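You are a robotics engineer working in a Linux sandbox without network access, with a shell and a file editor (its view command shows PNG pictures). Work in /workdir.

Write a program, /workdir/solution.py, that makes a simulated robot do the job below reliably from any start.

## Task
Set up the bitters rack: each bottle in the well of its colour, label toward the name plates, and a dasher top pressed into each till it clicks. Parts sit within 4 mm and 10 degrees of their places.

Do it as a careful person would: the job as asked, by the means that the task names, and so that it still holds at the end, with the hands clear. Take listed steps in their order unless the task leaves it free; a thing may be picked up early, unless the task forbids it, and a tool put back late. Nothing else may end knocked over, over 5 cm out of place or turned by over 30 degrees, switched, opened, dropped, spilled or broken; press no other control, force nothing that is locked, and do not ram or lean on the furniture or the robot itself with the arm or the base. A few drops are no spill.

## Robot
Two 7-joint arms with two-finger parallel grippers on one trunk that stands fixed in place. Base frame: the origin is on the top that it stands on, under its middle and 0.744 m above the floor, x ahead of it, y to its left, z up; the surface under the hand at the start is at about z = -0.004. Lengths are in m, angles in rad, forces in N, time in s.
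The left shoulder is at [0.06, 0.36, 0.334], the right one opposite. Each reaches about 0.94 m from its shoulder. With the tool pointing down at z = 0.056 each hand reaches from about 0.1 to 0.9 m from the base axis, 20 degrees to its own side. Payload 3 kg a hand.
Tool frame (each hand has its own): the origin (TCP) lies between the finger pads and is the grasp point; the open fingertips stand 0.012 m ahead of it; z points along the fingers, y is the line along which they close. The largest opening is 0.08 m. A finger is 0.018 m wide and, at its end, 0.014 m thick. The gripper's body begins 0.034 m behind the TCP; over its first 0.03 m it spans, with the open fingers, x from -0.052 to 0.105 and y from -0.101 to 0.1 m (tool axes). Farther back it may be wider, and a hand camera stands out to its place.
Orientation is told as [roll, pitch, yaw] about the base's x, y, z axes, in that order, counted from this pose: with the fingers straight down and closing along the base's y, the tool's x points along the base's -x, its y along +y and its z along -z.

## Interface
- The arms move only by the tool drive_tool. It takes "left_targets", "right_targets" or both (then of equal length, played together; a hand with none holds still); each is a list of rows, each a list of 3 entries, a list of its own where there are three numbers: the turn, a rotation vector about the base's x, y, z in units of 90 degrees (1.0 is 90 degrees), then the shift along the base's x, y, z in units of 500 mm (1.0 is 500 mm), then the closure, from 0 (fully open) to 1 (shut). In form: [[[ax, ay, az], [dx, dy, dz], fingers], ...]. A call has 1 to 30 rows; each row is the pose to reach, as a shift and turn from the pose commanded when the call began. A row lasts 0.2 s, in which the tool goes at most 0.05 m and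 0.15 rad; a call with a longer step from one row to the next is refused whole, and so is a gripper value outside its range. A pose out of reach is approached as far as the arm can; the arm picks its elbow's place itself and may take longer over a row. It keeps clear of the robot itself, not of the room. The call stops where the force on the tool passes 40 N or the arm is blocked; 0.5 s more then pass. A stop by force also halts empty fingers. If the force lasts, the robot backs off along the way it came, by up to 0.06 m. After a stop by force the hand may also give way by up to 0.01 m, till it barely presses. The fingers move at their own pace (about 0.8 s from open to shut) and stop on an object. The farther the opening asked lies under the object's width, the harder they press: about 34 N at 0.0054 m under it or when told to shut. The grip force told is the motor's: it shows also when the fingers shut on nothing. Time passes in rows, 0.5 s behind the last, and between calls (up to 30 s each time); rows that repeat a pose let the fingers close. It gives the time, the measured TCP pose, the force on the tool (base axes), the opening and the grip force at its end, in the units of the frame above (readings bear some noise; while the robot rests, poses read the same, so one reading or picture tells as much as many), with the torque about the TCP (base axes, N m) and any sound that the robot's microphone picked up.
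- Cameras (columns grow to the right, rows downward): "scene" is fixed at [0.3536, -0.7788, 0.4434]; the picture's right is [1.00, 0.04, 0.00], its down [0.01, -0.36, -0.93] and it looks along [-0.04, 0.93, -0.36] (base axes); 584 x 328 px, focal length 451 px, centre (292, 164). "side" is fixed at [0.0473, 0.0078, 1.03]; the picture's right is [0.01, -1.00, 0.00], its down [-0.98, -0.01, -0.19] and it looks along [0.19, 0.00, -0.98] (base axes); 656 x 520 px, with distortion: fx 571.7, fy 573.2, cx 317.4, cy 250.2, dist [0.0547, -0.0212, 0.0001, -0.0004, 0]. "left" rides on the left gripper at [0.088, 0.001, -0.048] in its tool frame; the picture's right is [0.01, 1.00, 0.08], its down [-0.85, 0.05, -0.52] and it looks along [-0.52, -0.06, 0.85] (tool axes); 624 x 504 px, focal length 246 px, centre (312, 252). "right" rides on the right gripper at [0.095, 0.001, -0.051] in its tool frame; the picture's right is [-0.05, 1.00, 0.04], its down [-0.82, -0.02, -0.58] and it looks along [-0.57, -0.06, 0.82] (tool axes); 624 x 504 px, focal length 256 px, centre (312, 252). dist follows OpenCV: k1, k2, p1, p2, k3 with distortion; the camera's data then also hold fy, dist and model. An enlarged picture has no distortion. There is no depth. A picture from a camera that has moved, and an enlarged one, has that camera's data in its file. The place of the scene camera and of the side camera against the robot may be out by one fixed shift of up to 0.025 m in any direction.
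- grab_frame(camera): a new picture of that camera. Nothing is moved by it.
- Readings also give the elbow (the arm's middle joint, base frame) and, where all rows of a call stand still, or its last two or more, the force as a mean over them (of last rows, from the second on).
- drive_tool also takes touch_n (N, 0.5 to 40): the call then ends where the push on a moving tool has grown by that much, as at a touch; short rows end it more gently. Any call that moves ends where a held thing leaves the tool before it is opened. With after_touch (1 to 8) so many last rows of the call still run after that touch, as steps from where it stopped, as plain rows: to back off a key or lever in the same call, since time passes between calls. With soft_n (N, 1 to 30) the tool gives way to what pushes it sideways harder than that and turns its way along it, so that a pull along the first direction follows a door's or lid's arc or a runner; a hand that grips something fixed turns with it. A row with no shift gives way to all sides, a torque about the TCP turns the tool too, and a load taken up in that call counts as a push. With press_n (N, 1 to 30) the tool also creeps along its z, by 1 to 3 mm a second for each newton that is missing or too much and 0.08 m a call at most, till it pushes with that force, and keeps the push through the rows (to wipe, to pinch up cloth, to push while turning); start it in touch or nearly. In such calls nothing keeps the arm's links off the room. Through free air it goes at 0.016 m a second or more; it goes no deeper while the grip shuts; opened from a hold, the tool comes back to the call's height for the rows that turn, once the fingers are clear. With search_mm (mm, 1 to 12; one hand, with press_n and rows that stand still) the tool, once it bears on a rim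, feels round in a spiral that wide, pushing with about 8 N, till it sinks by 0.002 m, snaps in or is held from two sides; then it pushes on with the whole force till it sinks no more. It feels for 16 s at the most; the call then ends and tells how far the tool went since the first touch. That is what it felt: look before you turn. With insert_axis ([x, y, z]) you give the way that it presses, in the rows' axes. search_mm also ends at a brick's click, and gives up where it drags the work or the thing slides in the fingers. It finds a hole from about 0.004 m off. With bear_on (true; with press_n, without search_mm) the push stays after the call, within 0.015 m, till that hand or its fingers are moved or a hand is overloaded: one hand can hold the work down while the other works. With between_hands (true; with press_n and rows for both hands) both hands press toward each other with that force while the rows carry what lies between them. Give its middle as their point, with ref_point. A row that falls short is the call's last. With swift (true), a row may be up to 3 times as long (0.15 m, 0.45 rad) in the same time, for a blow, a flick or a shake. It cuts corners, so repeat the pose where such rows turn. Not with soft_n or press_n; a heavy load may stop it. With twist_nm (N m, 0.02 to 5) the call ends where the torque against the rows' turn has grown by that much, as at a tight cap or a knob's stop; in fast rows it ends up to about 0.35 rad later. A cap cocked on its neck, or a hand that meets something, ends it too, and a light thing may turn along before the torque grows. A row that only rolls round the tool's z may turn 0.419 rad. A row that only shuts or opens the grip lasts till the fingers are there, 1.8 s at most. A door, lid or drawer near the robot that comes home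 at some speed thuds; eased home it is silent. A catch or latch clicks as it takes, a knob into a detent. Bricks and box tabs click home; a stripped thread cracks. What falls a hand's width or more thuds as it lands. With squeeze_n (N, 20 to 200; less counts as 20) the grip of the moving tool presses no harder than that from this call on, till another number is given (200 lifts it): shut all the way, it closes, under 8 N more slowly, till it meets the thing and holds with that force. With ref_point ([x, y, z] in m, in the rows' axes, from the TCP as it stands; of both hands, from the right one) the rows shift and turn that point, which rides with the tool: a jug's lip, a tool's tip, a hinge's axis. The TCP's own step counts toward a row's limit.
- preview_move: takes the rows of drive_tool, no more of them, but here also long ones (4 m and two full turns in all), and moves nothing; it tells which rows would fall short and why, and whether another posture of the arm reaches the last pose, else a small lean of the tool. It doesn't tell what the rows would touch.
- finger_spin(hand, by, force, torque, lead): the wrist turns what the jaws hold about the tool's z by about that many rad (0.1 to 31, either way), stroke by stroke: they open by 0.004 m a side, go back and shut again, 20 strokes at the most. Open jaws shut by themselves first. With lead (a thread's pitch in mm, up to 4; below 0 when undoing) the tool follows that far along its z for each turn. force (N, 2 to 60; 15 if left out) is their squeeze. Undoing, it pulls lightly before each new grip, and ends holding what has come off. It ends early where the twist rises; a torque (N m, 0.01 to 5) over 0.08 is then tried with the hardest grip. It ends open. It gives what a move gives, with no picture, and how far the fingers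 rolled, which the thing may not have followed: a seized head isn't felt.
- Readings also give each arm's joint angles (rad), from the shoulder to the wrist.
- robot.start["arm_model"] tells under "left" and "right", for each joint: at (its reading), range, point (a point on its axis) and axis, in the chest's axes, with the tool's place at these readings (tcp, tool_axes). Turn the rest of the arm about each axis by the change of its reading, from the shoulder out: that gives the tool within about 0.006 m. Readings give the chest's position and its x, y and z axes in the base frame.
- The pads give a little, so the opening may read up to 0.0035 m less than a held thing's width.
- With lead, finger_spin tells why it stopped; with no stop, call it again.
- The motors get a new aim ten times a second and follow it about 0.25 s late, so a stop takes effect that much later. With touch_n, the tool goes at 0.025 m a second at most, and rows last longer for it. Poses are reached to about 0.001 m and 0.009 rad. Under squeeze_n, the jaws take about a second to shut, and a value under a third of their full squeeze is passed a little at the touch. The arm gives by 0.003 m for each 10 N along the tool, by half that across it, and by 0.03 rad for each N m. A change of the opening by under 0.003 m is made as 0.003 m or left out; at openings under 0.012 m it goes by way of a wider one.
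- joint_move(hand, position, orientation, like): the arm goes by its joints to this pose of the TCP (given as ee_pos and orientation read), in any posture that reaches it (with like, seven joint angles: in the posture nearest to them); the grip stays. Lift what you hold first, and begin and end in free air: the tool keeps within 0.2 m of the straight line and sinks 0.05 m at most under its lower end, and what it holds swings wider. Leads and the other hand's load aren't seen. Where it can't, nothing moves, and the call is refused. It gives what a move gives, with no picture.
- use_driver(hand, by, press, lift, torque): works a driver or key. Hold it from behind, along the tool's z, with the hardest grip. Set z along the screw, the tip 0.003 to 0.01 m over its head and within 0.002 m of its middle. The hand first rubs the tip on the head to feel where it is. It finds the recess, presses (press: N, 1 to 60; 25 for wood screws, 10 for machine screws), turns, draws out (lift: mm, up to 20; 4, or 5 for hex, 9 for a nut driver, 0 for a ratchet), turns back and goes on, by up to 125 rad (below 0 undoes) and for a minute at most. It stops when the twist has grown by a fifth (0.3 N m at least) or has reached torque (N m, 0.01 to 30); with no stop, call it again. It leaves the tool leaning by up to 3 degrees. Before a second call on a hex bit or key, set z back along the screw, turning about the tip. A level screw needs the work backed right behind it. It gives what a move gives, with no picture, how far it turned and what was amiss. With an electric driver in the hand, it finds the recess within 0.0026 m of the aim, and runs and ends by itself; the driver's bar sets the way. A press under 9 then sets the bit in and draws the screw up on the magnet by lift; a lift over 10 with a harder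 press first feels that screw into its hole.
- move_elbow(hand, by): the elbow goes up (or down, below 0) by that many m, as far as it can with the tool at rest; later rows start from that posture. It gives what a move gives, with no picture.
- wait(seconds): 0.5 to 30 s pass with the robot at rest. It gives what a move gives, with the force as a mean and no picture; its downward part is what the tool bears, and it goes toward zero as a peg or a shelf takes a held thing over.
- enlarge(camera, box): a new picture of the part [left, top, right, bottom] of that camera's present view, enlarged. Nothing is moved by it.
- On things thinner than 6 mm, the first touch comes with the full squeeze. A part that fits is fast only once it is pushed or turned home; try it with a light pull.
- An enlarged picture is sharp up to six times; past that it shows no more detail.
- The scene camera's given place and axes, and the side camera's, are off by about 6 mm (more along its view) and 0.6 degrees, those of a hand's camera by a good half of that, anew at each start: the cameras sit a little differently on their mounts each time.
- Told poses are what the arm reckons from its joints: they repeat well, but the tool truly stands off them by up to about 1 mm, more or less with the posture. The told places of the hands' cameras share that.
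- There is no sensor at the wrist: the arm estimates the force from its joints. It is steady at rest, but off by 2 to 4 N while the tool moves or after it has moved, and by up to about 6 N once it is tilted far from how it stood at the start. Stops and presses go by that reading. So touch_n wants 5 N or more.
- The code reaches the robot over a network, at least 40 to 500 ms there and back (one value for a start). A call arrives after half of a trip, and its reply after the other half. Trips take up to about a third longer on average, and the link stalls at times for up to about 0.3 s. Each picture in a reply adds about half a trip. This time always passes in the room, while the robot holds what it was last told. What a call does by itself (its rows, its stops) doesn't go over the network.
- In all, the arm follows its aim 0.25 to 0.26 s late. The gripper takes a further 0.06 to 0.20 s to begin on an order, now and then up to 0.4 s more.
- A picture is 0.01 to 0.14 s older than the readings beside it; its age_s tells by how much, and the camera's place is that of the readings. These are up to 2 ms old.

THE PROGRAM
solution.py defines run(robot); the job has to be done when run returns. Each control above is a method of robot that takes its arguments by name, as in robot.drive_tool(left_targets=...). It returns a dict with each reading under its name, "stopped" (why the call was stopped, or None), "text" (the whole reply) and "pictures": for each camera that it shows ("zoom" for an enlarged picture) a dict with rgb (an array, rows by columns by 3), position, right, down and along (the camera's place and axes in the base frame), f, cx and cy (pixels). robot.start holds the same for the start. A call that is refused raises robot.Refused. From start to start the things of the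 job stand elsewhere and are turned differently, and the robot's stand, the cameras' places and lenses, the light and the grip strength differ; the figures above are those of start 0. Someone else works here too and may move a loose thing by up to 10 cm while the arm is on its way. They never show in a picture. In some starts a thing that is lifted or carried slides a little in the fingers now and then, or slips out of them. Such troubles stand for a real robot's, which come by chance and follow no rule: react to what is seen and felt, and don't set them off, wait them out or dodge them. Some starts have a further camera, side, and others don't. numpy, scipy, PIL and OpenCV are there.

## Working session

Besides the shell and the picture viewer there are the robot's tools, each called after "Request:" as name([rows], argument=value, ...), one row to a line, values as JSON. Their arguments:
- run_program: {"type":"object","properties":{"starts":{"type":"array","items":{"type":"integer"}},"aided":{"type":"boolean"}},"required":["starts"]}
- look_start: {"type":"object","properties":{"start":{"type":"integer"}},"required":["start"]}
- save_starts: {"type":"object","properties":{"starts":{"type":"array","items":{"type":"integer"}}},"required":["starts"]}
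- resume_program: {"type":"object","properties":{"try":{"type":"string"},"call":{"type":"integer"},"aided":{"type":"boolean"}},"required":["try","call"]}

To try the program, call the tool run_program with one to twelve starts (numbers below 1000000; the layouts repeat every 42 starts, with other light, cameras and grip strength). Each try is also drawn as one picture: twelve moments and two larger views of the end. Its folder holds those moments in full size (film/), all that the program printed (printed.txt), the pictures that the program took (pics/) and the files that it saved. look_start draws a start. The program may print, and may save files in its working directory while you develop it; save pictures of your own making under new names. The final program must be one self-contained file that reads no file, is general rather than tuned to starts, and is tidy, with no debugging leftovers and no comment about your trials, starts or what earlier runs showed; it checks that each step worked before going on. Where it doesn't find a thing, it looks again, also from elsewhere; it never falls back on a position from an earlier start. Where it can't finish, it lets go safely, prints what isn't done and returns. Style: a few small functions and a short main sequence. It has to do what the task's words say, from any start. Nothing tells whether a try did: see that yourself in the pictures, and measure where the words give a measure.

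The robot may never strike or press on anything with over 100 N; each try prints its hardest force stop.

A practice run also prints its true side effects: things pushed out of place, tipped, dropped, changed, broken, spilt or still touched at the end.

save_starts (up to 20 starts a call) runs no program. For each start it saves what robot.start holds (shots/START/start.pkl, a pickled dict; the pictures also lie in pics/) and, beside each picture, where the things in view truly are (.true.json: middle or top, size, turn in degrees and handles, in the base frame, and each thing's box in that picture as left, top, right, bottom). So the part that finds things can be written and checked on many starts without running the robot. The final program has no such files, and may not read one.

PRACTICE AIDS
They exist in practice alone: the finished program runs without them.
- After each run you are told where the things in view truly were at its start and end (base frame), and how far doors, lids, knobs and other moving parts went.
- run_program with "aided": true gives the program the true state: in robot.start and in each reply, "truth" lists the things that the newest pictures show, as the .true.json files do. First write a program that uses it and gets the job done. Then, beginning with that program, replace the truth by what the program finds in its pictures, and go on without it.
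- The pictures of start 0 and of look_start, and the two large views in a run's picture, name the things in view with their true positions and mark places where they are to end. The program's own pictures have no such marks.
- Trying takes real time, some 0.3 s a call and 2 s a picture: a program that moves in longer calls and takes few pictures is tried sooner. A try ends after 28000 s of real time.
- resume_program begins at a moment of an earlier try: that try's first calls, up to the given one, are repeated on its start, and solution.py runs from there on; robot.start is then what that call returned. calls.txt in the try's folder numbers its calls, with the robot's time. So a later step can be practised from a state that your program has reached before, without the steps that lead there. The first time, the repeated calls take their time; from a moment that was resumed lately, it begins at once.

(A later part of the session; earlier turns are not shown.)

```bash
cd /workdir/dev; cat p1_geo.py p2_arm.py
```

```text
"""Sets up the bitters rack: each bottle into its well, then a dasher top pressed into each.

The hand cameras find the parts by fitting their outlines. A bottle is carried by its neck.
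A top is picked with the hand tilted, stood in a neck, and pressed home with the fingertips.
"""
from dataclasses import dataclass, field, replace
from itertools import product

import cv2
import numpy as np
from numpy.linalg import inv, norm
from scipy import ndimage
from scipy.optimize import least_squares, linear_sum_assignment
from scipy.sparse.csgraph import dijkstra
from scipy.spatial.transform import Rotation

X, Y, UP = np.eye(3)
DOWNWARD = np.diag([-1.0, 1.0, -1.0, 1.0])
FLAVOURS = ("orange", "celery", "cherry", "lemon", "lavender")
RNG = np.random.default_rng(0)


class Setback(Exception):
    """A step went otherwise than planned, so the table has to be looked at again."""


# ---------------------------------------------------------------- geometry

def frame(shift=(0, 0, 0), turn=(0, 0, 0)):
    """The pose with this position and this rotation vector."""
    pose = np.eye(4)
    pose[:3, :3] = Rotation.from_rotvec(turn).as_matrix()
    pose[:3, 3] = shift
    return pose


def pose_with(position, *axes):
    return frame(position, Rotation.from_matrix(np.transpose(axes)).as_rotvec())


def spin(axis, degrees):
    return frame(turn=axis * np.radians(degrees))


def raised(pose, height):
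    return frame(UP * height) @ pose


def carried(pose, points):
    """Points given in a pose, or in a stack of poses, as the outer frame has them."""
    return points @ np.swapaxes(pose[..., :3, :3], -1, -2) + pose[..., None, :3, 3]


def turn_between(start, end):
    return Rotation.from_matrix(end[..., :3, :3] @ np.swapaxes(start[..., :3, :3], -1, -2)).as_rotvec()


def lying(position, heading):
    """The pose of a thing on its side: its z points along the heading, its x up."""
    return frame(position, UP * heading) @ spin(Y, 90) @ spin(UP, 180)


def grid(*axes):
    return np.array(list(product(*axes)), float)


class Part:
    """A convex piece, lofted through rounded rectangles (z, half x, half y, radius) in mm."""

    def __init__(self, *sections, at=np.eye(4)):
        sections = np.array(sections) / 1000
        angles = np.radians([quarter + step for quarter in range(0, 360, 90) for step in range(0, 91, 15)])
        corners = np.repeat([[1, 1], [-1, 1], [-1, -1], [1, -1]], 7, axis=0)
        rings = [np.c_[corners * [hx - r, hy - r] + r * np.c_[np.cos(angles), np.sin(angles)], np.full(28, z)]
                 for z, hx, hy, r in sections]
        self.points = carried(at, np.unique(np.vstack(rings).round(6), axis=0))
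        low, high = sections[[0, -1], 0]
        widest = sections[sections[:, 1].argmax()]
        self.half, self.radius = np.r_[widest[1:3], (high - low) / 2], widest[3]
        self.to_middle = inv(at @ frame(UP * (low + high) / 2))

    def distance(self, points):
        """How far the points are from the piece's bounding prism."""
        out = np.maximum(abs(carried(self.to_middle, points)) - self.half + [self.radius, self.radius, 0], 0)
        return np.hypot(np.maximum(np.hypot(out[..., 0], out[..., 1]) - self.radius, 0), out[..., 2])


def turned(*profile, at=np.eye(4)):
    return Part(*[(z, r, r, r) for z, r in profile], at=at)


def slab(half_x, half_y, low, high, at=np.eye(4)):
    return Part((low, half_x, half_y, 0), (high, half_x, half_y, 0), at=at)


# Shapes at their nominal size. Labels and name plates lie toward a shape's -y.
TOP = [turned((-19.2, 5.1), (-17.7, 6.1), (-7.6, 6.5)), turned((-7.6, 11), (3, 11), (5.6, 4)),
       turned((4.5, 3.7), (19.2, 2.2))]
BOTTLE = [Part((0, 20, 20, 5), (72, 20, 20, 5), (86, 10, 10, 10)), turned((86, 10.2), (104, 10.2))]
RACK = [slab(175, 49, 0, 38)]
PLATES = [slab(27.2, 11, 39.1, 39.3, frame([0.0694 * k, -0.032, 0])) for k in range(-2, 3)]
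WELLS = np.array([[0.0694 * k, 0.013, 0.0135] for k in range(-2, 3)])
LEAFLET = [slab(217, 1, 0, 325, spin(X, -32)), slab(100, 50, 0, 150, frame(Y * 0.15))]
BLOCK = [slab(106, 21, 0, 16)]
BLOCK_ON_EDGE = [slab(106, 8, 0, 42)]
COLLAR_RADIUS, SPOUT_TIP, NECK_GRIP, TOP_SEAT = 0.011, 0.019, 0.099, 0.1135
WELL_DEPTH, CORK_DEPTH = 0.025, 0.0105

ROBOT_BODY = [turned((-10, 55), (55, 55)), turned((55, 44), (102, 44)), slab(95, 29, 102, 122, frame(X * -0.025)),
              turned(*[(z, 25) for z in range(0, 901, 100)], at=frame([-0.005, 0, 0.12]) @ spin(Y, -11.5))]
ROBOT_BODY += [part for y in (0.36, -0.36) for part in (
    turned((-10, 70), (60, 70), at=frame([0.06, y, 0])), turned((60, 62), (280, 62), at=frame([0.06, y, 0])),
    slab(88, 92, -10, 20, frame([-0.018, y, 0])), slab(75, 72, 20, 100, frame([-0.01, y, 0])))]
# The robot's own guard keeps the hands this far from the bases of the arms.
GUARDED = [turned((low, radius), (high, radius), at=frame([0.06, y, 0]))
           for y in (0.36, -0.36) for low, high, radius in ((-10, 190, 81), (15, 170, 92), (32, 150, 101))]
TABLE = [slab(2000, 2000, -100, 0)]
# The hands stay inside these planes (normal, offset), clear of the walls round the table.
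ROOM = np.array([(1, 0.2, 0, 0.73), (1, -0.2, 0, 0.73), (0.15, 1, 0, 0.78), (0, -1, 0, 0.85),
                 (-1, 0, 0, 0.15), (0, 0, 1, 0.88)])

# Rough colours, as red, green and blue.
TABLE_TOP, PAPER, DARK_WOOD, PALE_WOOD, BRASS = (78, 88, 100), (200, 190, 172), (98, 64, 42), (205, 155, 105), (135, 95, 38)
LIQUIDS = dict(zip(FLAVOURS, ((195, 118, 52), (140, 152, 68), (160, 58, 56), (192, 166, 78), (106, 72, 124))))
INKS = dict(zip(FLAVOURS, ((215, 120, 35), (75, 155, 80), (200, 65, 58), (205, 180, 40), (120, 72, 165))))
LIQUID, SHOULDER = (Part((low, 20.2, 20.2, 7.4), (70.5, 20.2, 20.2, 7.4), (85, 11, 11, 11)) for low in (6.2, 67))
COLUMN = Part((6.2, 19.6, 19.6, 7), (66, 19.6, 19.6, 7))
BAND = turned((85, 11), (92.7, 11))


@dataclass
class Look:
    """How a part shows in pictures from between two elevations: by its colour, as brighter, or by any contrast."""
    part: Part
    colour: tuple
    shine: float = 0.0
    contrast: float = 0.0
    lowest: float = -90
    highest: float = 90


@dataclass(eq=False)
class Thing:
    """Something on the table: the room that the hands leave around it, and other poses it may have till it is known."""
    name: str
    parts: list
    pose: np.ndarray
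    size: float = 1.0
    margin: float = 0.003
    looks: list = ()
    guesses: list = ()
    known: bool = False

    @property
    def place(self):
        return self.pose[:3, 3]

    @property
    def middle(self):
        return (self.extent().min(axis=0) + self.extent().max(axis=0)) / 2

    @property
    def upright(self):
        return self.pose[2, 2] > 0.9

    def point(self, local):
        return carried(self.pose, np.atleast_2d(local) * self.size).reshape(np.shape(local))

    def distance(self, points):
        local = carried(inv(self.pose), points) / self.size
        return self.size * np.min([part.distance(local) for part in self.parts], axis=0)

    def extent(self):
        return np.vstack([carried(pose, part.points * self.size) for pose in (self.pose, *self.guesses) for part in self.parts])

    def same_place(self, other):
        return norm(self.extent() - other.extent(), axis=1).max() < 0.015


ROBOT, GUARD = Thing("robot", ROBOT_BODY, np.eye(4)), Thing("guard", GUARDED, np.eye(4))


def bottle_at(flavour, pose, size):
    """A bottle. From above, its glass shoulder takes on the colour of the liquid."""
    looks = [Look(COLUMN, LIQUIDS[flavour], highest=18), Look(LIQUID, LIQUIDS[flavour], lowest=14),
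             Look(SHOULDER, LIQUIDS[flavour], shine=0.4, lowest=10), Look(BAND, INKS[flavour], lowest=-35)]
    return Thing(f"{flavour} bottle", BOTTLE, pose, size, looks=looks)


def top_at(pose, size):
    looks = [Look(part, BRASS, contrast=0.25, highest=highest) for part, highest in zip(TOP, (45, 90, 90))]
    return Thing("top", TOP, pose, size, looks=looks)


def crowding(centres, radii, things, reach):
    """For each set of spheres, a cost for coming near the things; infinite inside their margins."""
    middle = centres.mean(axis=1)
    bulk = (norm(centres - middle[:, None], axis=2) + radii).max(axis=1)
    cost = np.zeros(len(centres))
    for thing in things:
        near = thing.distance(middle) < bulk + thing.margin + 3 * reach
        cost[near] += gap_cost((thing.distance(centres[near]) - radii).min(axis=1) - thing.margin, reach)
    return cost


def gap_cost(gap, reach):
    return np.where(gap > 0, np.exp(-abs(gap) / reach), np.inf)


# ---------------------------------------------------------------- the arms

LINK_RADII = np.array([60, 60, 60, 60, 60, 57, 57, 58, 58, 58, 45, 36, 36, 60, 52, 50, 50, 47]) / 1000
LINK_PLAY = np.array([15] * 13 + [12, 5, 0, 3, 5]) / 1000
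PALM = np.array([(x, y, -41, 7) for x in (-14, 0, 14) for y in range(-96, 97, 12)]) / 1000
CASING = np.array([(0, y, -57, 23) for y in range(-80, 81, 20)] + [(0, y, -82, 31) for y in range(-72, 73, 24)]
                  + [(-41, 0, -58, 16), (-41, 0, -73, 16), (45, 0, -90, 12), (70, 0, -78, 14),
                     (30, 60, -125, 32), (0, -82, -115, 25)]) / 1000
FINGER = np.array([(x, y, z, 3) for x in (-6, 0, 6) for y in (3, 11) for z in (-5, 2, 9)]
                  + [(0, 14, -16, 9), (0, 17, -26, 11)]) / 1000


class Arm:
    """One arm: its kinematics, its shape as spheres, and the commands that move it."""

    def __init__(self, robot, name):
        self.robot, self.name, self.side = robot, name, 1 if name == "left" else -1
        self.reading, self.held, self.origin, self.closure = robot.start, None, None, 0.0
        model, chest = robot.start["arm_model"][name], np.array(robot.start["chest position"])
        self.zero, (self.low, self.high) = np.array(model["at"]), np.array(model["range"]).T
        self.points, self.axes = model["point"] + chest, model["axis"] / norm(model["axis"], axis=1)[:, None]
        self.tool = pose_with(model["tcp"] + chest, *model["tool_axes"])
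        self.lens = robot.start["pictures"][name]
        self.mount = inv(self.pose) @ camera_pose(self.lens)
        self.mount_error = np.zeros((2, 3))
        self.aim = self.pose
        self.rest, self.barred, self.snapped = self.joints, [], False

    @property
    def pose(self):
        turn = Rotation.from_euler("xyz", self.reading[self.name + "_orientation"]).as_rotvec()
        return frame(self.reading[self.name + "_ee_pos"], turn) @ DOWNWARD

    @property
    def joints(self):
        return np.array(self.reading[self.name + "_joint angles"])

    @property
    def width(self):
        return self.reading[self.name + "_width"]

    def chain(self, postures):
        """The tool's pose and each joint's point and axis, for each posture."""
        pose = np.tile(np.eye(4), (len(postures), 1, 1))
        step, points, axes = pose.copy(), [], []
        for angle, point, axis in zip((postures - self.zero).T, self.points, self.axes):
            points.append(pose[:, :3] @ np.r_[point, 1])
            axes.append(pose[:, :3, :3] @ axis)
            step[:, :3, :3] = Rotation.from_rotvec(angle[:, None] * axis).as_matrix()
            step[:, :3, 3] = point - step[:, :3, :3] @ point
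            pose = pose @ step
        return pose @ self.tool, np.stack(points, 1), np.stack(axes, 1)

    def solve(self, goals, postures, rounds=30):
        """Postures that reach the goals, found from these seeds, and which of them succeed."""
        middle, half = (self.high + self.low) / 2, (self.high - self.low) / 2
        stops = np.where(half < 2, half - 0.05, np.pi)
        for left in range(rounds, 0, -1):
            pose, points, axes = self.chain(postures)
            error = np.c_[(goals - pose)[:, :3, 3], 0.3 * turn_between(pose, goals)]
            rates = joint_rates(pose, points, axes)
            jacobian = rates.transpose(0, 2, 1)
            ease = -0.15 * (left > 8) * ((postures - middle) / half)[..., None] ** 9
            push = np.linalg.solve(jacobian @ rates + 2e-4 * np.eye(6), error[..., None] - jacobian @ ease)
            step = (rates @ push + ease)[..., 0]
            postures = postures + step / np.maximum(1, abs(step).max(axis=1, keepdims=True) / 0.5)
            postures = middle + np.clip((postures - middle + np.pi) % (2 * np.pi) - np.pi, -stops, stops)
        return postures, (norm(error, axis=1) < 5e-4) & (self.slack(postures) > 0.049)

    def slack(self, postures):
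        return np.minimum(postures - self.low, self.high - postures).min(axis=1)

    def links(self, postures):
        """The tool's poses and the centres of the links' spheres, from the shoulder to the flange."""
        pose, points, axes = self.chain(postures)
        _, shoulder, upper, elbow, _, wrist, flange = points.transpose(1, 0, 2)
        _, lift, _, bend, fore, tilt, _ = axes.transpose(1, 0, 2)
        centres = [shoulder + d * lift for d in (-0.07, 0.07)]
        centres += [shoulder + k * (upper - shoulder) for k in (0.35, 0.55, 0.78)]
        centres += [elbow + d * bend for d in (-0.055, 0.055)]
        centres += [wrist + back * self.side * fore + out * tilt for back, out in (
            (0.33, 0), (0.28, 0), (0.23, 0), (0.18, 0.045), (0.125, 0.08), (0.07, 0.09), (0, 0.07), (0, 0))]
        centres += [flange - back * pose[:, :3, 2] for back in (0.14, 0.09, 0.035)]
        return pose, np.stack(centres, 1)

    def casing(self):
        return np.vstack([CASING, np.r_[self.mount[:3] @ [0, 0, -0.012, 1], 0.024]])

    def hand(self, opening):
        """The hand as spheres (x, y, z, radius) in the tool's frame."""
        finger = FINGER + [0, opening / 2, 0, 0]
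        return np.vstack([PALM, self.casing(), finger, finger * [1, -1, 1, 1]])

    def hand_thing(self):
        """The part of the hand that its own camera sees."""
        parts = [slab(22, 104, -60, -34)]
        for side in (-1, 1):
            parts += [slab(9, 7.5, -8, 12, frame(Y * side * (self.width / 2 + 0.0075))),
                      slab(11, 13, -36, -6, frame(Y * side * (self.width / 2 + 0.016)))]
        return Thing("hand", parts, self.pose)

    def load(self):
        """The held thing where it now is; its own pose is kept in the tool's frame."""
        return replace(self.held, pose=self.pose @ self.held.pose)

    def note(self, reply, goal):
        """Takes in a reply, and makes sure that what was held still is."""
        self.reading = reply
        self.snapped |= "snap" in (reply.get("heard") or "")
        arrived = norm((goal - self.pose)[:3, 3]) < 0.003 and norm(turn_between(goal, self.pose)) < 0.03
        self.aim = goal if arrived and not reply["stopped"] else self.pose
        if self.held and (self.width < 0.002 or "left the tool" in (reply["stopped"] or "")):
            lost, self.held = self.held, None
            lost.pose = self.origin[-1] @ lost.pose
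            raise Setback(f"the {lost.name} left the fingers")
        return arrived

    def rows(self, poses):
        return {self.name + "_targets": [
            [(turn_between(self.aim, pose) / (np.pi / 2)).tolist(), (2 * (pose - self.aim)[:3, 3]).tolist(), self.closure]
            for pose in poses]}

    def trace(self, poses, **options):
        """Takes the tool through the poses; tells whether it got to the last."""
        if len(poses) > 30:
            return self.trace(poses[:30], **options) and self.trace(poses[30:], **options)
        return self.note(self.robot.drive_tool(**self.rows(poses), **options), poses[-1])

    def drive(self, goal, step=0.012, **options):
        """Moves the tool straight to the goal; tells whether it got there."""
        shift, turn = (goal - self.aim)[:3, 3], self.aim[:3, :3].T @ turn_between(self.aim, goal)
        count = int(max(norm(shift) / step, norm(turn) / 0.1)) + 1
        return self.trace([frame(shift * k) @ self.aim @ frame(turn=turn * k) for k in np.arange(1, count + 1) / count], **options)

    def grip(self, opening):
        self.closure = 1 - opening / 0.08
        self.trace([self.aim])

    def glide(self, posture):
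        """Moves slowly, in rows, along the way that the joints would take to the posture, unless these would fall short."""
        way = self.chain(np.linspace(self.joints, posture, 200))[0]
        rows = np.cumsum(np.maximum(norm(np.diff(way[:, :3, 3], axis=0), axis=1) / 0.018,
                                    norm(turn_between(way[:-1], way[1:]), axis=1) / 0.09))
        way = way[1:][np.searchsorted(rows, np.linspace(0, rows[-1], int(rows[-1]) + 2)[1:])]
        if "short by" not in self.robot.preview_move(**self.rows(way[::-1 - len(way) // 30][::-1]))["text"]:
            self.trace(way)

    def swing(self, posture):
        """Moves to the posture: by the joints, but gliding with a load or where that is refused."""
        goal = self.chain(posture[None])[0][0]
        angles = Rotation.from_matrix((goal @ DOWNWARD)[:3, :3]).as_euler("xyz")
        if self.held:
            self.glide(posture)
        try:
            if not self.held or abs(self.joints - posture).max() > 0.15:
                self.note(self.robot.joint_move(hand=self.name, position=goal[:3, 3].tolist(),
                                                orientation=angles.tolist(), like=posture.tolist()), goal)
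        except self.robot.Refused:
            self.glide(posture)
        if self.reading["stopped"] or norm((goal - self.pose)[:3, 3]) > 0.01 or norm(turn_between(goal, self.pose)) > 0.1:
            self.barred.append(posture)
            raise Setback(f"the {self.name} arm fell short of its goal")


def joint_rates(pose, points, axes):
    """How each joint shifts and turns the tool."""
    return np.concatenate([np.cross(axes, pose[:, None, :3, 3] - points), 0.3 * axes], 2)


def camera_pose(picture):
    return pose_with(picture["position"], picture["right"], picture["down"], picture["along"])


@dataclass
class World:
    """What is known of the table. Bottles are kept by flavour, and so are the tops that stand in them."""
    arms: list
    fixtures: list
    rack: Thing = None
    flavours: list = FLAVOURS
    bottles: dict = field(default_factory=dict)
    tops: dict = field(default_factory=dict)
    loose_tops: list = field(default_factory=list)
    racked: set = field(default_factory=set)
    clicked: set = field(default_factory=set)

    @property
    def height(self):
        return self.rack.place[2] if self.rack else 0.0

    @property
    def size(self):
        return self.rack.size if self.rack else 1.0

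    @property
    def untopped(self):
        return [flavour for flavour in self.flavours if flavour not in self.tops]

    def well(self, flavour):
        """Where that bottle is to stand."""
        return self.rack.pose @ frame(WELLS[self.flavours.index(flavour)] * self.size)

    def seat(self, flavour):
        """Where a top stands in that bottle."""
        return self.bottles[flavour].pose @ frame(UP * TOP_SEAT * self.size)

    def follow_rack(self):
        """Puts what stands in the rack where the rack now is."""
        for flavour in self.racked:
            self.bottles[flavour].pose = self.well(flavour)
        for flavour, top in self.tops.items():
            top.pose = self.seat(flavour)

    def forget(self, thing):
        """Strikes a thing that is not where it was thought to be from what has been found and done."""
        self.racked = {flavour for flavour in self.racked if self.bottles[flavour] is not thing}
        self.tops = {flavour: top for flavour, top in self.tops.items() if top is not thing and flavour in self.racked}
        self.loose_tops = [top for top in self.loose_tops if top is not thing]
        self.clicked &= set(self.tops)

    def things(self):
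        things = self.rack, *self.fixtures, *self.bottles.values(), *self.tops.values(), *self.loose_tops
        return [thing for thing in things if thing]

    def obstacles(self, but=None):
        skipped = [but] + [arm.held for arm in self.arms]
        table = Thing("table", TABLE, frame(UP * self.height), margin=0.001)
        return [thing for thing in self.things() if thing not in skipped] + [ROBOT, GUARD, table]
```

```bash
cd /workdir/dev; cat p3_plan.py
```

```text
# ---------------------------------------------------------------- planning

HOVER = 0.045


def posture_cost(world, arm, postures, things, other_at_rest=True):
    """A cost for links near things, near the other arm, or near each other."""
    pose, links = arm.links(postures)
    other = next(each for each in world.arms if each is not arm)
    other_pose, other_links = other.links((other.rest if other_at_rest else other.joints)[None])
    mine = np.concatenate([links, carried(pose, arm.casing()[:, :3])], 1)
    theirs = np.concatenate([other_links, carried(other_pose, other.casing()[:, :3])], 1)
    radii = np.r_[LINK_RADII, arm.casing()[:, 3]]

    def gap(first, spheres, second):
        apart = norm(mine[:, first, None] - spheres[:, None, second], axis=3)
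        return (apart - radii[first, None] - radii[second]).min(axis=(1, 2))

    return (crowding(links[:, 4:], (LINK_RADII + LINK_PLAY)[4:], things, 0.025)
            + 2 * gap_cost(gap(slice(4, None), theirs, slice(None)) - 0.035, 0.03)
            + gap_cost((ROOM[:, 3] - mine[:, 13:] @ ROOM[:, :3].T - radii[13:, None]).min(axis=(1, 2)), 0.02)
            + sum(5 * np.exp(-norm(postures - barred, axis=1) / 0.3) for barred in arm.barred)
            + gap_cost(gap(slice(13, None), mine, slice(0, 5)) - 0.015, 0.015)
            + gap_cost(gap(slice(18, None), mine, slice(7, 13)) - 0.005, 0.01))


def reach(world, arm, goals, hovers, costs, things, opening=0.08, room=0.008):
    """For each tool pose, entered from its hover: what that costs, and the best posture at the hover."""
    hand = arm.hand(opening)
    for poses, weight in ((goals, 2.5), (hovers, 0.5)):
        costs = costs + weight * crowding(carried(poses, hand[:, :3]), hand[:, 3], things, room)
    best = np.argsort(costs - RNG.exponential(1.0, len(goals)))[:min(120, np.isfinite(costs).sum())]
    result, postures = np.full(len(goals), np.inf), np.zeros((len(goals), 7))
    if len(best) == 0:
        return result, postures
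    index = np.repeat(best, min(80, 1800 // len(best)))
    seeds = RNG.uniform([-1, -0.6, -1, 1.6, -1.5, 0.2, -3.6], [1, 0.9, 1, 2.7, 1.5, 1.9, 2.0], (len(index), 7))
    wrists = goals[index, :3] @ [0, 0, -0.2, 1] - arm.points[0]
    seeds[:, 0] += np.arctan2(wrists[:, 1], wrists[:, 0]) * arm.axes[0, 2]
    low, solved = arm.solve(goals[index], seeds)
    high, lifted = arm.solve(hovers[index], low, rounds=5)
    for k, cost in zip(*rate_postures(world, arm, low, high, solved & lifted, things)):
        if costs[index[k]] + cost < result[index[k]]:
            result[index[k]], postures[index[k]] = costs[index[k]] + cost, high[k]
    return result, postures


def rate_postures(world, arm, low, high, solved, things):
    """Prefers postures with room, that move freely, with the elbow up, on the arm's own side and near the present one."""
    usable = np.flatnonzero(solved & (abs(high - low).max(axis=1) < 0.45))
    if len(usable) == 0:
        return [], []
    low, high = low[usable], high[usable]
    pose, points, axes = arm.chain(low)
    freedom = np.linalg.svd(joint_rates(pose, points, axes), compute_uv=False)[:, -1]
    cost = posture_cost(world, arm, low, things) + posture_cost(world, arm, high, things)
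    cost += 2 * np.exp(-np.minimum(arm.slack(low), arm.slack(high)) / 0.12) + 2 * abs(high - low).max(axis=1)
    cost += 4 * gap_cost(freedom - 0.02, 0.025) + 0.08 * (low[:, 0] ** 4 + low[:, 4] ** 4)
    cost += 2 * (0.66 - points[:, 3, 2]) + 2 * np.maximum(-arm.side * points[:, 5, 1], 0)
    return usable, cost + 0.1 * norm(high - arm.joints, axis=1)


def best_posture(world, arms, goals, hovers, costs=0.0, opening=0.08):
    """The arm that best reaches one of the goals, its posture at the hover, and which goal that is."""
    choices = [(*reach(world, arm, goals, hovers, costs, world.obstacles(), opening), arm) for arm in arms]
    costs, postures, arm = min(choices, key=lambda choice: choice[0].min())
    if np.isinf(costs.min()):
        raise Setback("no posture of the arm reaches there")
    return arm, postures[costs.argmin()], costs.argmin()


def passing_cost(world, arm, postures, spheres, things):
    near = crowding(carried(arm.chain(postures)[0], spheres[:, :3]), spheres[:, 3], things, 0.025)
    return 12 * near + 3 * posture_cost(world, arm, postures, things, False)


def leg_cost(world, arm, start, end, spheres, things):
    """What a straight move of the joints costs: its length, weighted by how near it passes things."""
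    length = abs(end - start).max()
    postures = np.linspace(start, end, int(length / 0.06) + 4)[1:-1]
    return 0.3 + length * (1 + passing_cost(world, arm, postures, spheres, things).mean())


def moving_spheres(arm):
    """The hand and what it holds."""
    spheres = arm.hand(arm.width)
    if arm.held:
        load = arm.held.point(np.vstack([part.points[::3] for part in arm.held.parts]))
        spheres = np.vstack([spheres, np.c_[load, np.full(len(load), 0.004)]])
    return spheres


def route(world, arm, goal):
    """Postures that lead clear of everything to the goal, over raised and, if need be, random ones."""
    spheres, ends = moving_spheres(arm), np.array([arm.joints, goal])
    nodes, at_ends = list(ends), carried(arm.chain(ends)[0], spheres[:, :3])
    things = [replace(thing, margin=min(thing.margin, (thing.distance(at_ends) - spheres[:, 3]).min() - 0.001))
              for thing in world.obstacles()]
    for height in (0.06, 0.14, 0.26):
        postures, solved = arm.solve(raised(arm.chain(ends)[0], height), ends, rounds=14)
        nodes += list(postures[solved])
    costs = np.zeros((80, 80))
    for _ in range(4):
        for i, j in zip(*np.triu_indices(len(nodes), 1)):
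            costs[i, j] = costs[i, j] or leg_cost(world, arm, nodes[i], nodes[j], spheres, things)
        total, before = dijkstra(costs, directed=False, indices=0, return_predecessors=True)
        if np.isfinite(total[1]):
            path = [1]
            while before[path[0]] != 0:
                path.insert(0, before[path[0]])
            return [nodes[k] for k in path]
        for bias, scatter in (([1, 1, 1], 0.4), ([6, 0.3, 1], 0.2), ([0.3, 6, 1], 0.2)):
            spare = RNG.dirichlet(bias, 100) @ [*ends, arm.rest] + RNG.normal(0, scatter, (100, 7))
            spare = spare[arm.slack(spare) > 0.05]
            nodes += list(spare[np.argsort(passing_cost(world, arm, spare, spheres, things))[:4]])
    arm.barred.append(goal)
    raise Setback(f"the {arm.name} arm has no clear way")


def follow(arm, start, posture):
    """Swings to the posture, in pieces short enough for the tool to go nearly straight."""
    way = arm.chain(np.linspace(start, posture, 9))[0][:, :3, 3]
    bulge = norm(way - np.linspace(way[0], way[-1], 9), axis=1).max()
    sag = way[[0, -1], 2].min() - way[:, 2].min()
    if bulge > 0.1 or sag > 0.025 or abs(posture - start).max() > (1.0 if arm.held else 2.8):
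        follow(arm, start, (start + posture) / 2)
        follow(arm, (start + posture) / 2, posture)
    else:
        arm.swing(posture)


def travel(world, arm, goal):
    """Takes the arm to a posture, after sending the other one to its rest."""
    for mover in sorted(world.arms, key=lambda each: each is arm):
        target = goal if mover is arm else mover.rest
        if abs(mover.joints - target).max() > (0.01 if mover is arm else 0.2):
            for posture in route(world, mover, target):
                follow(mover, mover.joints, posture)


@dataclass
class Grips:
    """Ways to hold a thing: the tool's poses and their hovers in the thing's frame, and their costs."""
    poses: np.ndarray
    hovers: np.ndarray
    costs: np.ndarray
    opening: float


@dataclass
class Pick:
    """How one hand picks a thing up, so that it can also put it where it belongs."""
    cost: float
    thing: Thing
    arm: Arm
    grip: np.ndarray
    hover: np.ndarray
    opening: float
    posture: np.ndarray
    places: np.ndarray
    place_costs: np.ndarray


def cheapest(picks):
    return min((pick for pick in picks if pick and np.isfinite(pick.cost)), key=lambda pick: pick.cost, default=None)


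def plan_pick(world, thing, families, places=(), place_costs=0.0):
    """The best pick with one of the grips that also reaches one of the places, if any are given; or None."""
    things, picks = world.obstacles(but=thing), []
    for arm, grips in product(world.arms, families):
        body, poses = np.vstack([PALM, arm.casing()]), thing.pose @ grips.poses
        costs = grips.costs + crowding(carried(poses, body[:, :3]), body[:, 3], [thing], 0.001)
        costs, postures = reach(world, arm, poses, thing.pose @ grips.hovers, costs, things, grips.opening)
        usable = np.argsort(costs)[:min(np.isfinite(costs).sum(), 3 + 1500 // (1 + len(places)))]
        if len(usable) == 0:
            continue
        costs = costs[usable, None]
        if len(places):
            goals = (np.array(places) @ grips.poses[usable, None]).reshape(-1, 4, 4)
            costs = (costs + np.zeros(len(places)) + place_costs).ravel()
            costs = reach(world, arm, goals, raised(goals, HOVER), costs, things, grips.opening)[0]
        k = usable[costs.reshape(len(usable), -1).min(axis=1).argmin()]
        picks.append(Pick(costs.min(), thing, arm, grips.poses[k], grips.hovers[k], grips.opening, postures[k], places, place_costs))
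    return cheapest(picks)


def neck_grips(bottle):
    """Grips round a bottle's neck, from any side; the straighter the better."""
    ways = grid(range(0, 360, 15), (-50, -30, -15, 0, 15, 30, 45))
    poses = np.array([frame(UP * (NECK_GRIP * bottle.size + abs(tilt) * 5e-5)) @ spin(UP, turn) @ spin(Y, tilt) @ DOWNWARD
                      for turn, tilt in ways])
    return Grips(poses, frame(bottle.pose[2, :3] * HOVER) @ poses, abs(ways[:, 1]) / 20, 0.042)


def grips_from_above(thing, ways, costs, width, sink):
    """Grips on a lying thing, with the fingertips `sink` below its axis.

    Each way is a place along the axis, a turn about the vertical, a shift toward the wrist, and a tilt.
    """
    level = inv(thing.pose) @ lying(thing.place, np.arctan2(thing.pose[1, 2], thing.pose[0, 2]))
    poses, tips = [], grid((-0.009, 0.009), [0], [0.012])
    for along, turn, shift, tilt in ways * [thing.size, 1, thing.size, 1]:
        pose = frame(UP * along) @ spin(X, turn) @ frame(UP * shift) @ spin(Y, 90 - tilt) @ spin(X, 180)
        poses.append(level @ frame(-X * (sink * thing.size + carried(pose, tips)[:, 0].min())) @ pose)
    return Grips(np.array(poses), poses @ frame(-UP * HOVER), costs, width * thing.size + 0.011)


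def body_grips(bottle, slants=(0,)):
    """Grips across a fallen bottle, best near its middle and leaning toward its neck. The first stands it up most easily."""
    ways = grid((0.101, 0.066, 0.055, 0.035, 0.018), np.r_[slants, np.add(slants, 180)], [0], (45, 35, 20, 0, -15, -24, -32))
    turn, tilt = np.radians(ways[:, [1, 3]].T)
    costs = 25 * abs(ways[:, 0] - 0.06) + 3 * abs(np.sin(turn)) + 7 * (1 - np.cos(turn) * np.sin(tilt))
    return grips_from_above(bottle, ways, costs, 0.055 + max(slants) / 4000, 0.009)


def setting_grips(top):
    """Grips on the collar, leaning so far toward the spout that the top can be stood in a neck."""
    ways = grid([0.0025], [0], [0], (45, 37, 28))
    return grips_from_above(top, ways, (45 - ways[:, 3]) / 30, 2 * COLLAR_RADIUS, 0.0077)


def shifting_grips(top):
    """Grips for laying a top elsewhere: best across its collar, else from end to end, slantwise or by one end."""
    turns = range(0, 360, 15)
    ways = np.vstack([grid([0], turns, [0], (-25, -18, -10, 0, 10, 20, 30, 38, 45)),
                      grid([0], turns, [-0.0235], (-27, -22)), grid([0], turns, [0.022], (30, 42))])
    slant, by_end, tilt = abs((ways[:, 1] + 90) % 180 - 90), ways[:, 2] != 0, ways[:, 3]
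    costs = np.interp(slant, [0, 30, 60, 90], [0, 2.5, 2.5, 1]) + abs(tilt) / 90 + 3 * by_end
    narrow, wide = slant < 20, (slant > 20) & ~(by_end & (slant > 45))
    return [grips_from_above(top, ways[kind], costs[kind], width, 0.0077)
            for kind, width in ((narrow, 2 * COLLAR_RADIUS), (wide, 2 * SPOUT_TIP))]


def seats(world):
    """The flavours, poses and costs of the ways a top can stand in a bottle; middle ones first, while there is room."""
    return list(zip(*[(flavour, world.seat(flavour) @ spin(UP, turn), 0.5 * abs(world.flavours.index(flavour) - 2))
                      for flavour in world.untopped for turn in range(0, 360, 10)]))


def free_places(world, thing):
    """Poses on the table, turned at random, with room for the thing around them."""
    places = grid(np.arange(0.16, 0.46, 0.03), np.arange(-0.42, 0.43, 0.03), [world.height])
    gaps = [other.distance(places) for other in world.obstacles(but=thing) if other.parts is not TABLE]
    room = 0.027 + norm((thing.extent() - thing.middle)[:, :2], axis=1).max()
    return np.array([frame(place, UP * heading) for place in places[np.min(gaps, axis=0) > room]
                     for heading in RNG.uniform(0, 2 * np.pi, 5)])


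def plan_shift(world, thing):
    """A pick that lays a top or a fallen bottle where it is handy for setting it upright in its place; or None."""
    later = filled(world)
    if thing.parts is TOP:
        families, grips, places, things = shifting_grips(thing), setting_grips(thing), seats(later)[1], later.obstacles(thing)
    else:
        families, grips = [body_grips(thing, range(-40, 41, 20))], body_grips(thing)
        places, things = free_places(world, thing), world.obstacles(thing)
    spots = free_places(world, thing) @ frame(-np.r_[thing.middle[:2], world.height]) @ thing.pose
    goals, costs = np.array(places) @ grips.poses[0], np.inf
    for arm in world.arms:
        setting = reach(world, arm, goals, raised(goals, HOVER), 0, things, grips.opening)[0].min()
        picking = reach(world, arm, spots @ grips.poses[0], spots @ grips.hovers[0], 0, things, room=0.02)[0]
        costs = np.minimum(costs, setting + picking)
    handy = np.isfinite(costs)
    return plan_pick(world, thing, families, spots[handy], costs[handy]) if handy.any() else None


def filled(world):
    """The world as it will be with every bottle in its well."""
    return replace(world, bottles={key: replace(bottle, pose=world.well(key)) for key, bottle in world.bottles.items()})


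def lookout(arm, eye, target, across):
    """The tool's pose that puts its camera at the eye, looking at the target, the picture's right near `across`."""
    along = (np.array(target) - eye) / norm(np.array(target) - eye)
    down = np.cross(along, across) / norm(np.cross(along, across))
    return pose_with(eye, np.cross(down, along), down, along) @ spin(X, -10) @ inv(arm.mount)
```

```bash
cd /workdir/dev; cat p5_job.py
```

```text
# ---------------------------------------------------------------- handling

def fetch(world, pick):
    """Carries out a pick, looking at the thing once more from right above it."""
    arm, thing = pick.arm, pick.thing
    arm.grip(pick.opening)
    travel(world, arm, pick.posture)
    recheck(world, arm, thing)
    hover, grip = thing.pose @ pick.hover, thing.pose @ pick.grip
    if norm((hover - arm.aim)[:3, 3]) > 0.008 or norm(turn_between(hover, arm.aim)) > 0.2:
        raise Setback(f"the {thing.name} has moved")
    reached = arm.drive(hover) and arm.drive(grip, step=0.005, touch_n=8)
    if reached:
        arm.grip(0.0)
    if not reached or arm.width < 0.003:
        arm.barred.append(pick.posture)
        arm.grip(pick.opening)
        arm.drive(hover)
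        raise Setback(f"the fingers did not get round the {thing.name}")
    arm.held, arm.origin, thing.pose = thing, (pick.posture, hover, grip), inv(arm.pose) @ thing.pose
    arm.drive(hover)
    return arm


def bring_over(world, arm, places, costs=0.0):
    """Carries the held thing to just above the best of the places; returns which that is."""
    goals = np.array(places) @ inv(arm.held.pose)
    _, posture, choice = best_posture(world, [arm], goals, raised(goals, HOVER), costs, arm.width + 0.012)
    travel(world, arm, posture)
    return choice


def lower(arm, place, depth=0.0):
    """Lowers the held thing onto its place, or into a hole that deep, feeling for the hole if it meets the rim."""
    goal = place @ inv(arm.held.pose)
    arm.drive(raised(goal, depth + 0.008), touch_n=12)
    arm.drive(raised(goal, -0.002), step=0.003, touch_n=7)
    if depth and (arm.pose - goal)[2, 3] > depth / 2:
        arm.trace([arm.aim] * 3, press_n=8, search_mm=4, insert_axis=[0, 0, -1])
    if (arm.pose - goal)[2, 3] > max(depth / 2, 0.005):
        arm.barred.append(arm.joints)
        raise Setback(f"the {arm.held.name} did not go down all the way")


def let_go(arm, hover=None):
    thing, arm.held = arm.held, None
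    thing.pose = arm.pose @ thing.pose
    arm.grip(arm.width + 0.012)
    arm.drive(raised(arm.aim, HOVER) if hover is None else hover)


def set_aside(world, pick):
    """Moves a thing to the best of its pick's places on the table; tells whether there was a pick."""
    if pick:
        arm = fetch(world, pick)
        spot = pick.places[bring_over(world, arm, pick.places, pick.place_costs)]
        lower(arm, spot)
        let_go(arm, raised(arm.aim, 1.5 * HOVER))
        pick.thing.pose, pick.thing.known = spot, False
        pick.thing.guesses = [spot @ spin(spot[2, :3], turn) for turn in (-30, 30)]
    return bool(pick)


def rack_bottle(world, arm, flavour):
    """Stands the held bottle in its well, and looks whether it sits there with its label toward the plate."""
    bottle = arm.held
    bring_over(world, arm, [world.well(flavour)])
    recheck(world, arm, world.rack, NUDGED)
    check_hold(arm)
    lower(arm, world.well(flavour), WELL_DEPTH)
    let_go(arm)
    world.racked.add(flavour)
    bottle.pose = world.well(flavour)
    find_label(world, bottle, (1, 0, 0, 0))
    if bottle.same_place(replace(bottle, pose=world.well(flavour))):
        world.follow_rack()
    else:
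        world.forget(bottle)


def set_top(world, arm):
    """Stands the held top in the neck of a bottle that has none."""
    top, (flavours, places, costs) = arm.held, seats(world)
    choice = bring_over(world, arm, places, costs)
    flavour, seat = flavours[choice], places[choice]
    bottle = world.bottles[flavour]
    arm.drive(raised(seat @ inv(top.pose), 0.025))
    view = check_hold(arm, [bottle.point(BAND.points)])
    band = replace(bottle, looks=bottle.looks[-1:])
    if not locate(view, band, spread=NUDGED, axes=view.told) > CONVINCING:
        bottle.known = False
        raise Setback(f"the {bottle.name} is not where it was")
    seat, arm.snapped = frame(band.place - bottle.place) @ seat, False
    lower(arm, seat, CORK_DEPTH)
    let_go(arm)
    world.loose_tops.remove(top)
    world.tops[flavour], top.pose, top.looks = top, seat, top.looks[1:]
    if arm.snapped:
        world.clicked.add(flavour)
    recheck(world, arm, top, NUDGED)


def press_top(world, flavour):
    """Pushes a top home with the shut fingertips, and listens for its click."""
    def over_spout(turn):
        return frame(top.point(UP * SPOUT_TIP) + UP * 0.02) @ spin(UP, turn) @ DOWNWARD

    top, turns = world.tops[flavour], range(0, 360, 30)
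    goals = np.array([over_spout(turn) for turn in turns])
    arm, posture, choice = best_posture(world, world.arms, goals, raised(goals, 0.03), opening=0.0)
    arm.grip(0.0)
    travel(world, arm, posture)
    recheck(world, arm, top, NUDGED)
    start, arm.snapped = over_spout(turns[choice]), False
    arm.drive(start)
    arm.drive(raised(start, -0.028), step=0.001, touch_n=32)
    if not arm.reading["stopped"]:
        world.forget(top)
    arm.drive(raised(start, 0.03))
    if not arm.snapped:
        raise Setback(f"no click from the top of the {flavour} bottle")
    world.clicked.add(flavour)
    recheck(world, arm, top, NUDGED)


# ---------------------------------------------------------------- the job

def hemmed_in(world, top):
    """Whether filling the rack would make this top hard to reach."""
    if world.rack.distance(top.place[None])[0] > 0.09:
        return False
    full = filled(world)
    full.tops = {flavour: top_at(full.seat(flavour), world.size) for flavour in FLAVOURS}
    now, later = (plan_pick(state, top, shifting_grips(top)) for state in (world, full))
    return now and (not later or later.cost > max(now.cost + 1.5, 7))


def move_bottle(world, flavour):
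    """Racks the bottle or, if it has fallen or its label is hidden, takes it to a free place; tells whether it could."""
    bottle = world.bottles[flavour]
    if find_label(world, bottle) and (pick := plan_pick(world, bottle, [neck_grips(bottle)], [world.well(flavour)])):
        rack_bottle(world, fetch(world, pick), flavour)
        return True
    pick = plan_pick(world, bottle, [neck_grips(bottle) if bottle.upright else body_grips(bottle)], free_places(world, bottle))
    return set_aside(world, pick if bottle.upright else cheapest([pick, plan_shift(world, bottle)]))


def next_bottle(world):
    """Moves one of the bottles, or first a top that they would hem in; tells whether it could."""
    return (set_aside(world, cheapest(plan_shift(world, top) for top in world.loose_tops if hemmed_in(world, top)))
            or any(move_bottle(world, flavour) for flavour in world.flavours if flavour not in world.racked))


def next_top(world):
    """Sets a top into a bottle or, if that is easier, first lays one more handily; tells whether it could."""
    if not world.untopped:
        return False
    _, places, costs = seats(world)
    pick = best = cheapest(plan_pick(world, top, [setting_grips(top)], places, costs) for top in world.loose_tops)
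    if not pick or pick.cost > 11:
        best = cheapest([pick] + [plan_shift(world, top) for top in world.loose_tops])
    if not pick or best is not pick:
        return set_aside(world, best)
    set_top(world, fetch(world, pick))
    return True


def next_press(world):
    waiting = [flavour for flavour in world.flavours if flavour in world.tops and flavour not in world.clicked]
    if waiting:
        press_top(world, waiting[0])
    return bool(waiting)


def advance(world):
    """Does the next step of the job."""
    for thing in (world.rack, *map(world.bottles.get, world.racked), *world.tops.values(), *world.loose_tops):
        if not thing.known:
            examine(world, thing)
    if len(world.racked) < len(FLAVOURS):
        if not next_bottle(world):
            raise Setback("no grip reaches the remaining bottles")
    elif not (next_top(world) or next_press(world)):
        raise Setback("no further top is in sight and within reach")


def rise(world):
    """Takes the hands up and back from where they start."""
    for arm in world.arms:
        arm.drive(raised(arm.aim, 0.42 - arm.aim[2, 3]), step=0.025)
        arm.drive(frame([0.46, 0.36 * arm.side, 0.42]) @ DOWNWARD, step=0.025)
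        eye, target = np.multiply(LOOKOUTS[-1], [1, arm.side, 1])
        arm.rest = arm.solve(lookout(arm, eye, target, Y)[None], np.array([[-0.5, -0.3, 0, 2, 0, 1.8, -0.5]]))[0][0]


def stand_back(world):
    """Lifts the hands off the work, returns what they hold to where it came from, and takes them to their rest."""
    for arm in sorted(world.arms, key=lambda each: each.aim[2, 3]):
        if arm.aim[2, 3] < 0.25:
            arm.drive(raised(arm.aim, HOVER), touch_n=12)
        if arm.held:
            posture, hover, grip = arm.origin
            travel(world, arm, posture)
            arm.drive(hover)
            arm.drive(grip, step=0.005, touch_n=7)
            let_go(arm, hover)
        travel(world, arm, arm.rest)


def report(world):
    for flavour in FLAVOURS:
        if flavour not in world.racked:
            print(f"Not done: the {flavour} bottle is not in its well.")
        if flavour not in world.clicked:
            print(f"Not done: the {flavour} bottle has no top clicked in.")


def attempt(world, *steps):
    """Takes the steps; tells whether all went as planned."""
    try:
        for step in steps:
            step(world)
    except (Setback, world.arms[0].robot.Refused) as trouble:
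        print(f"Setback: {trouble}.")
        return False
    return True


def run(robot):
    unseen = Thing("unseen", [slab(200, 900, 0, 290)], frame(X * 0.62))
    world, unsure = World([Arm(robot, "left"), Arm(robot, "right")], [unseen]), 1
    rise(world)
    for _ in range(60):
        steps = (stand_back, survey, advance) if unsure else (advance,)
        unsure = 0 if attempt(world, *steps) else unsure + 1
        if len(world.clicked) == len(FLAVOURS) or unsure > 7:
            break
    any(attempt(world, stand_back) for _ in range(3))
    report(world)
```

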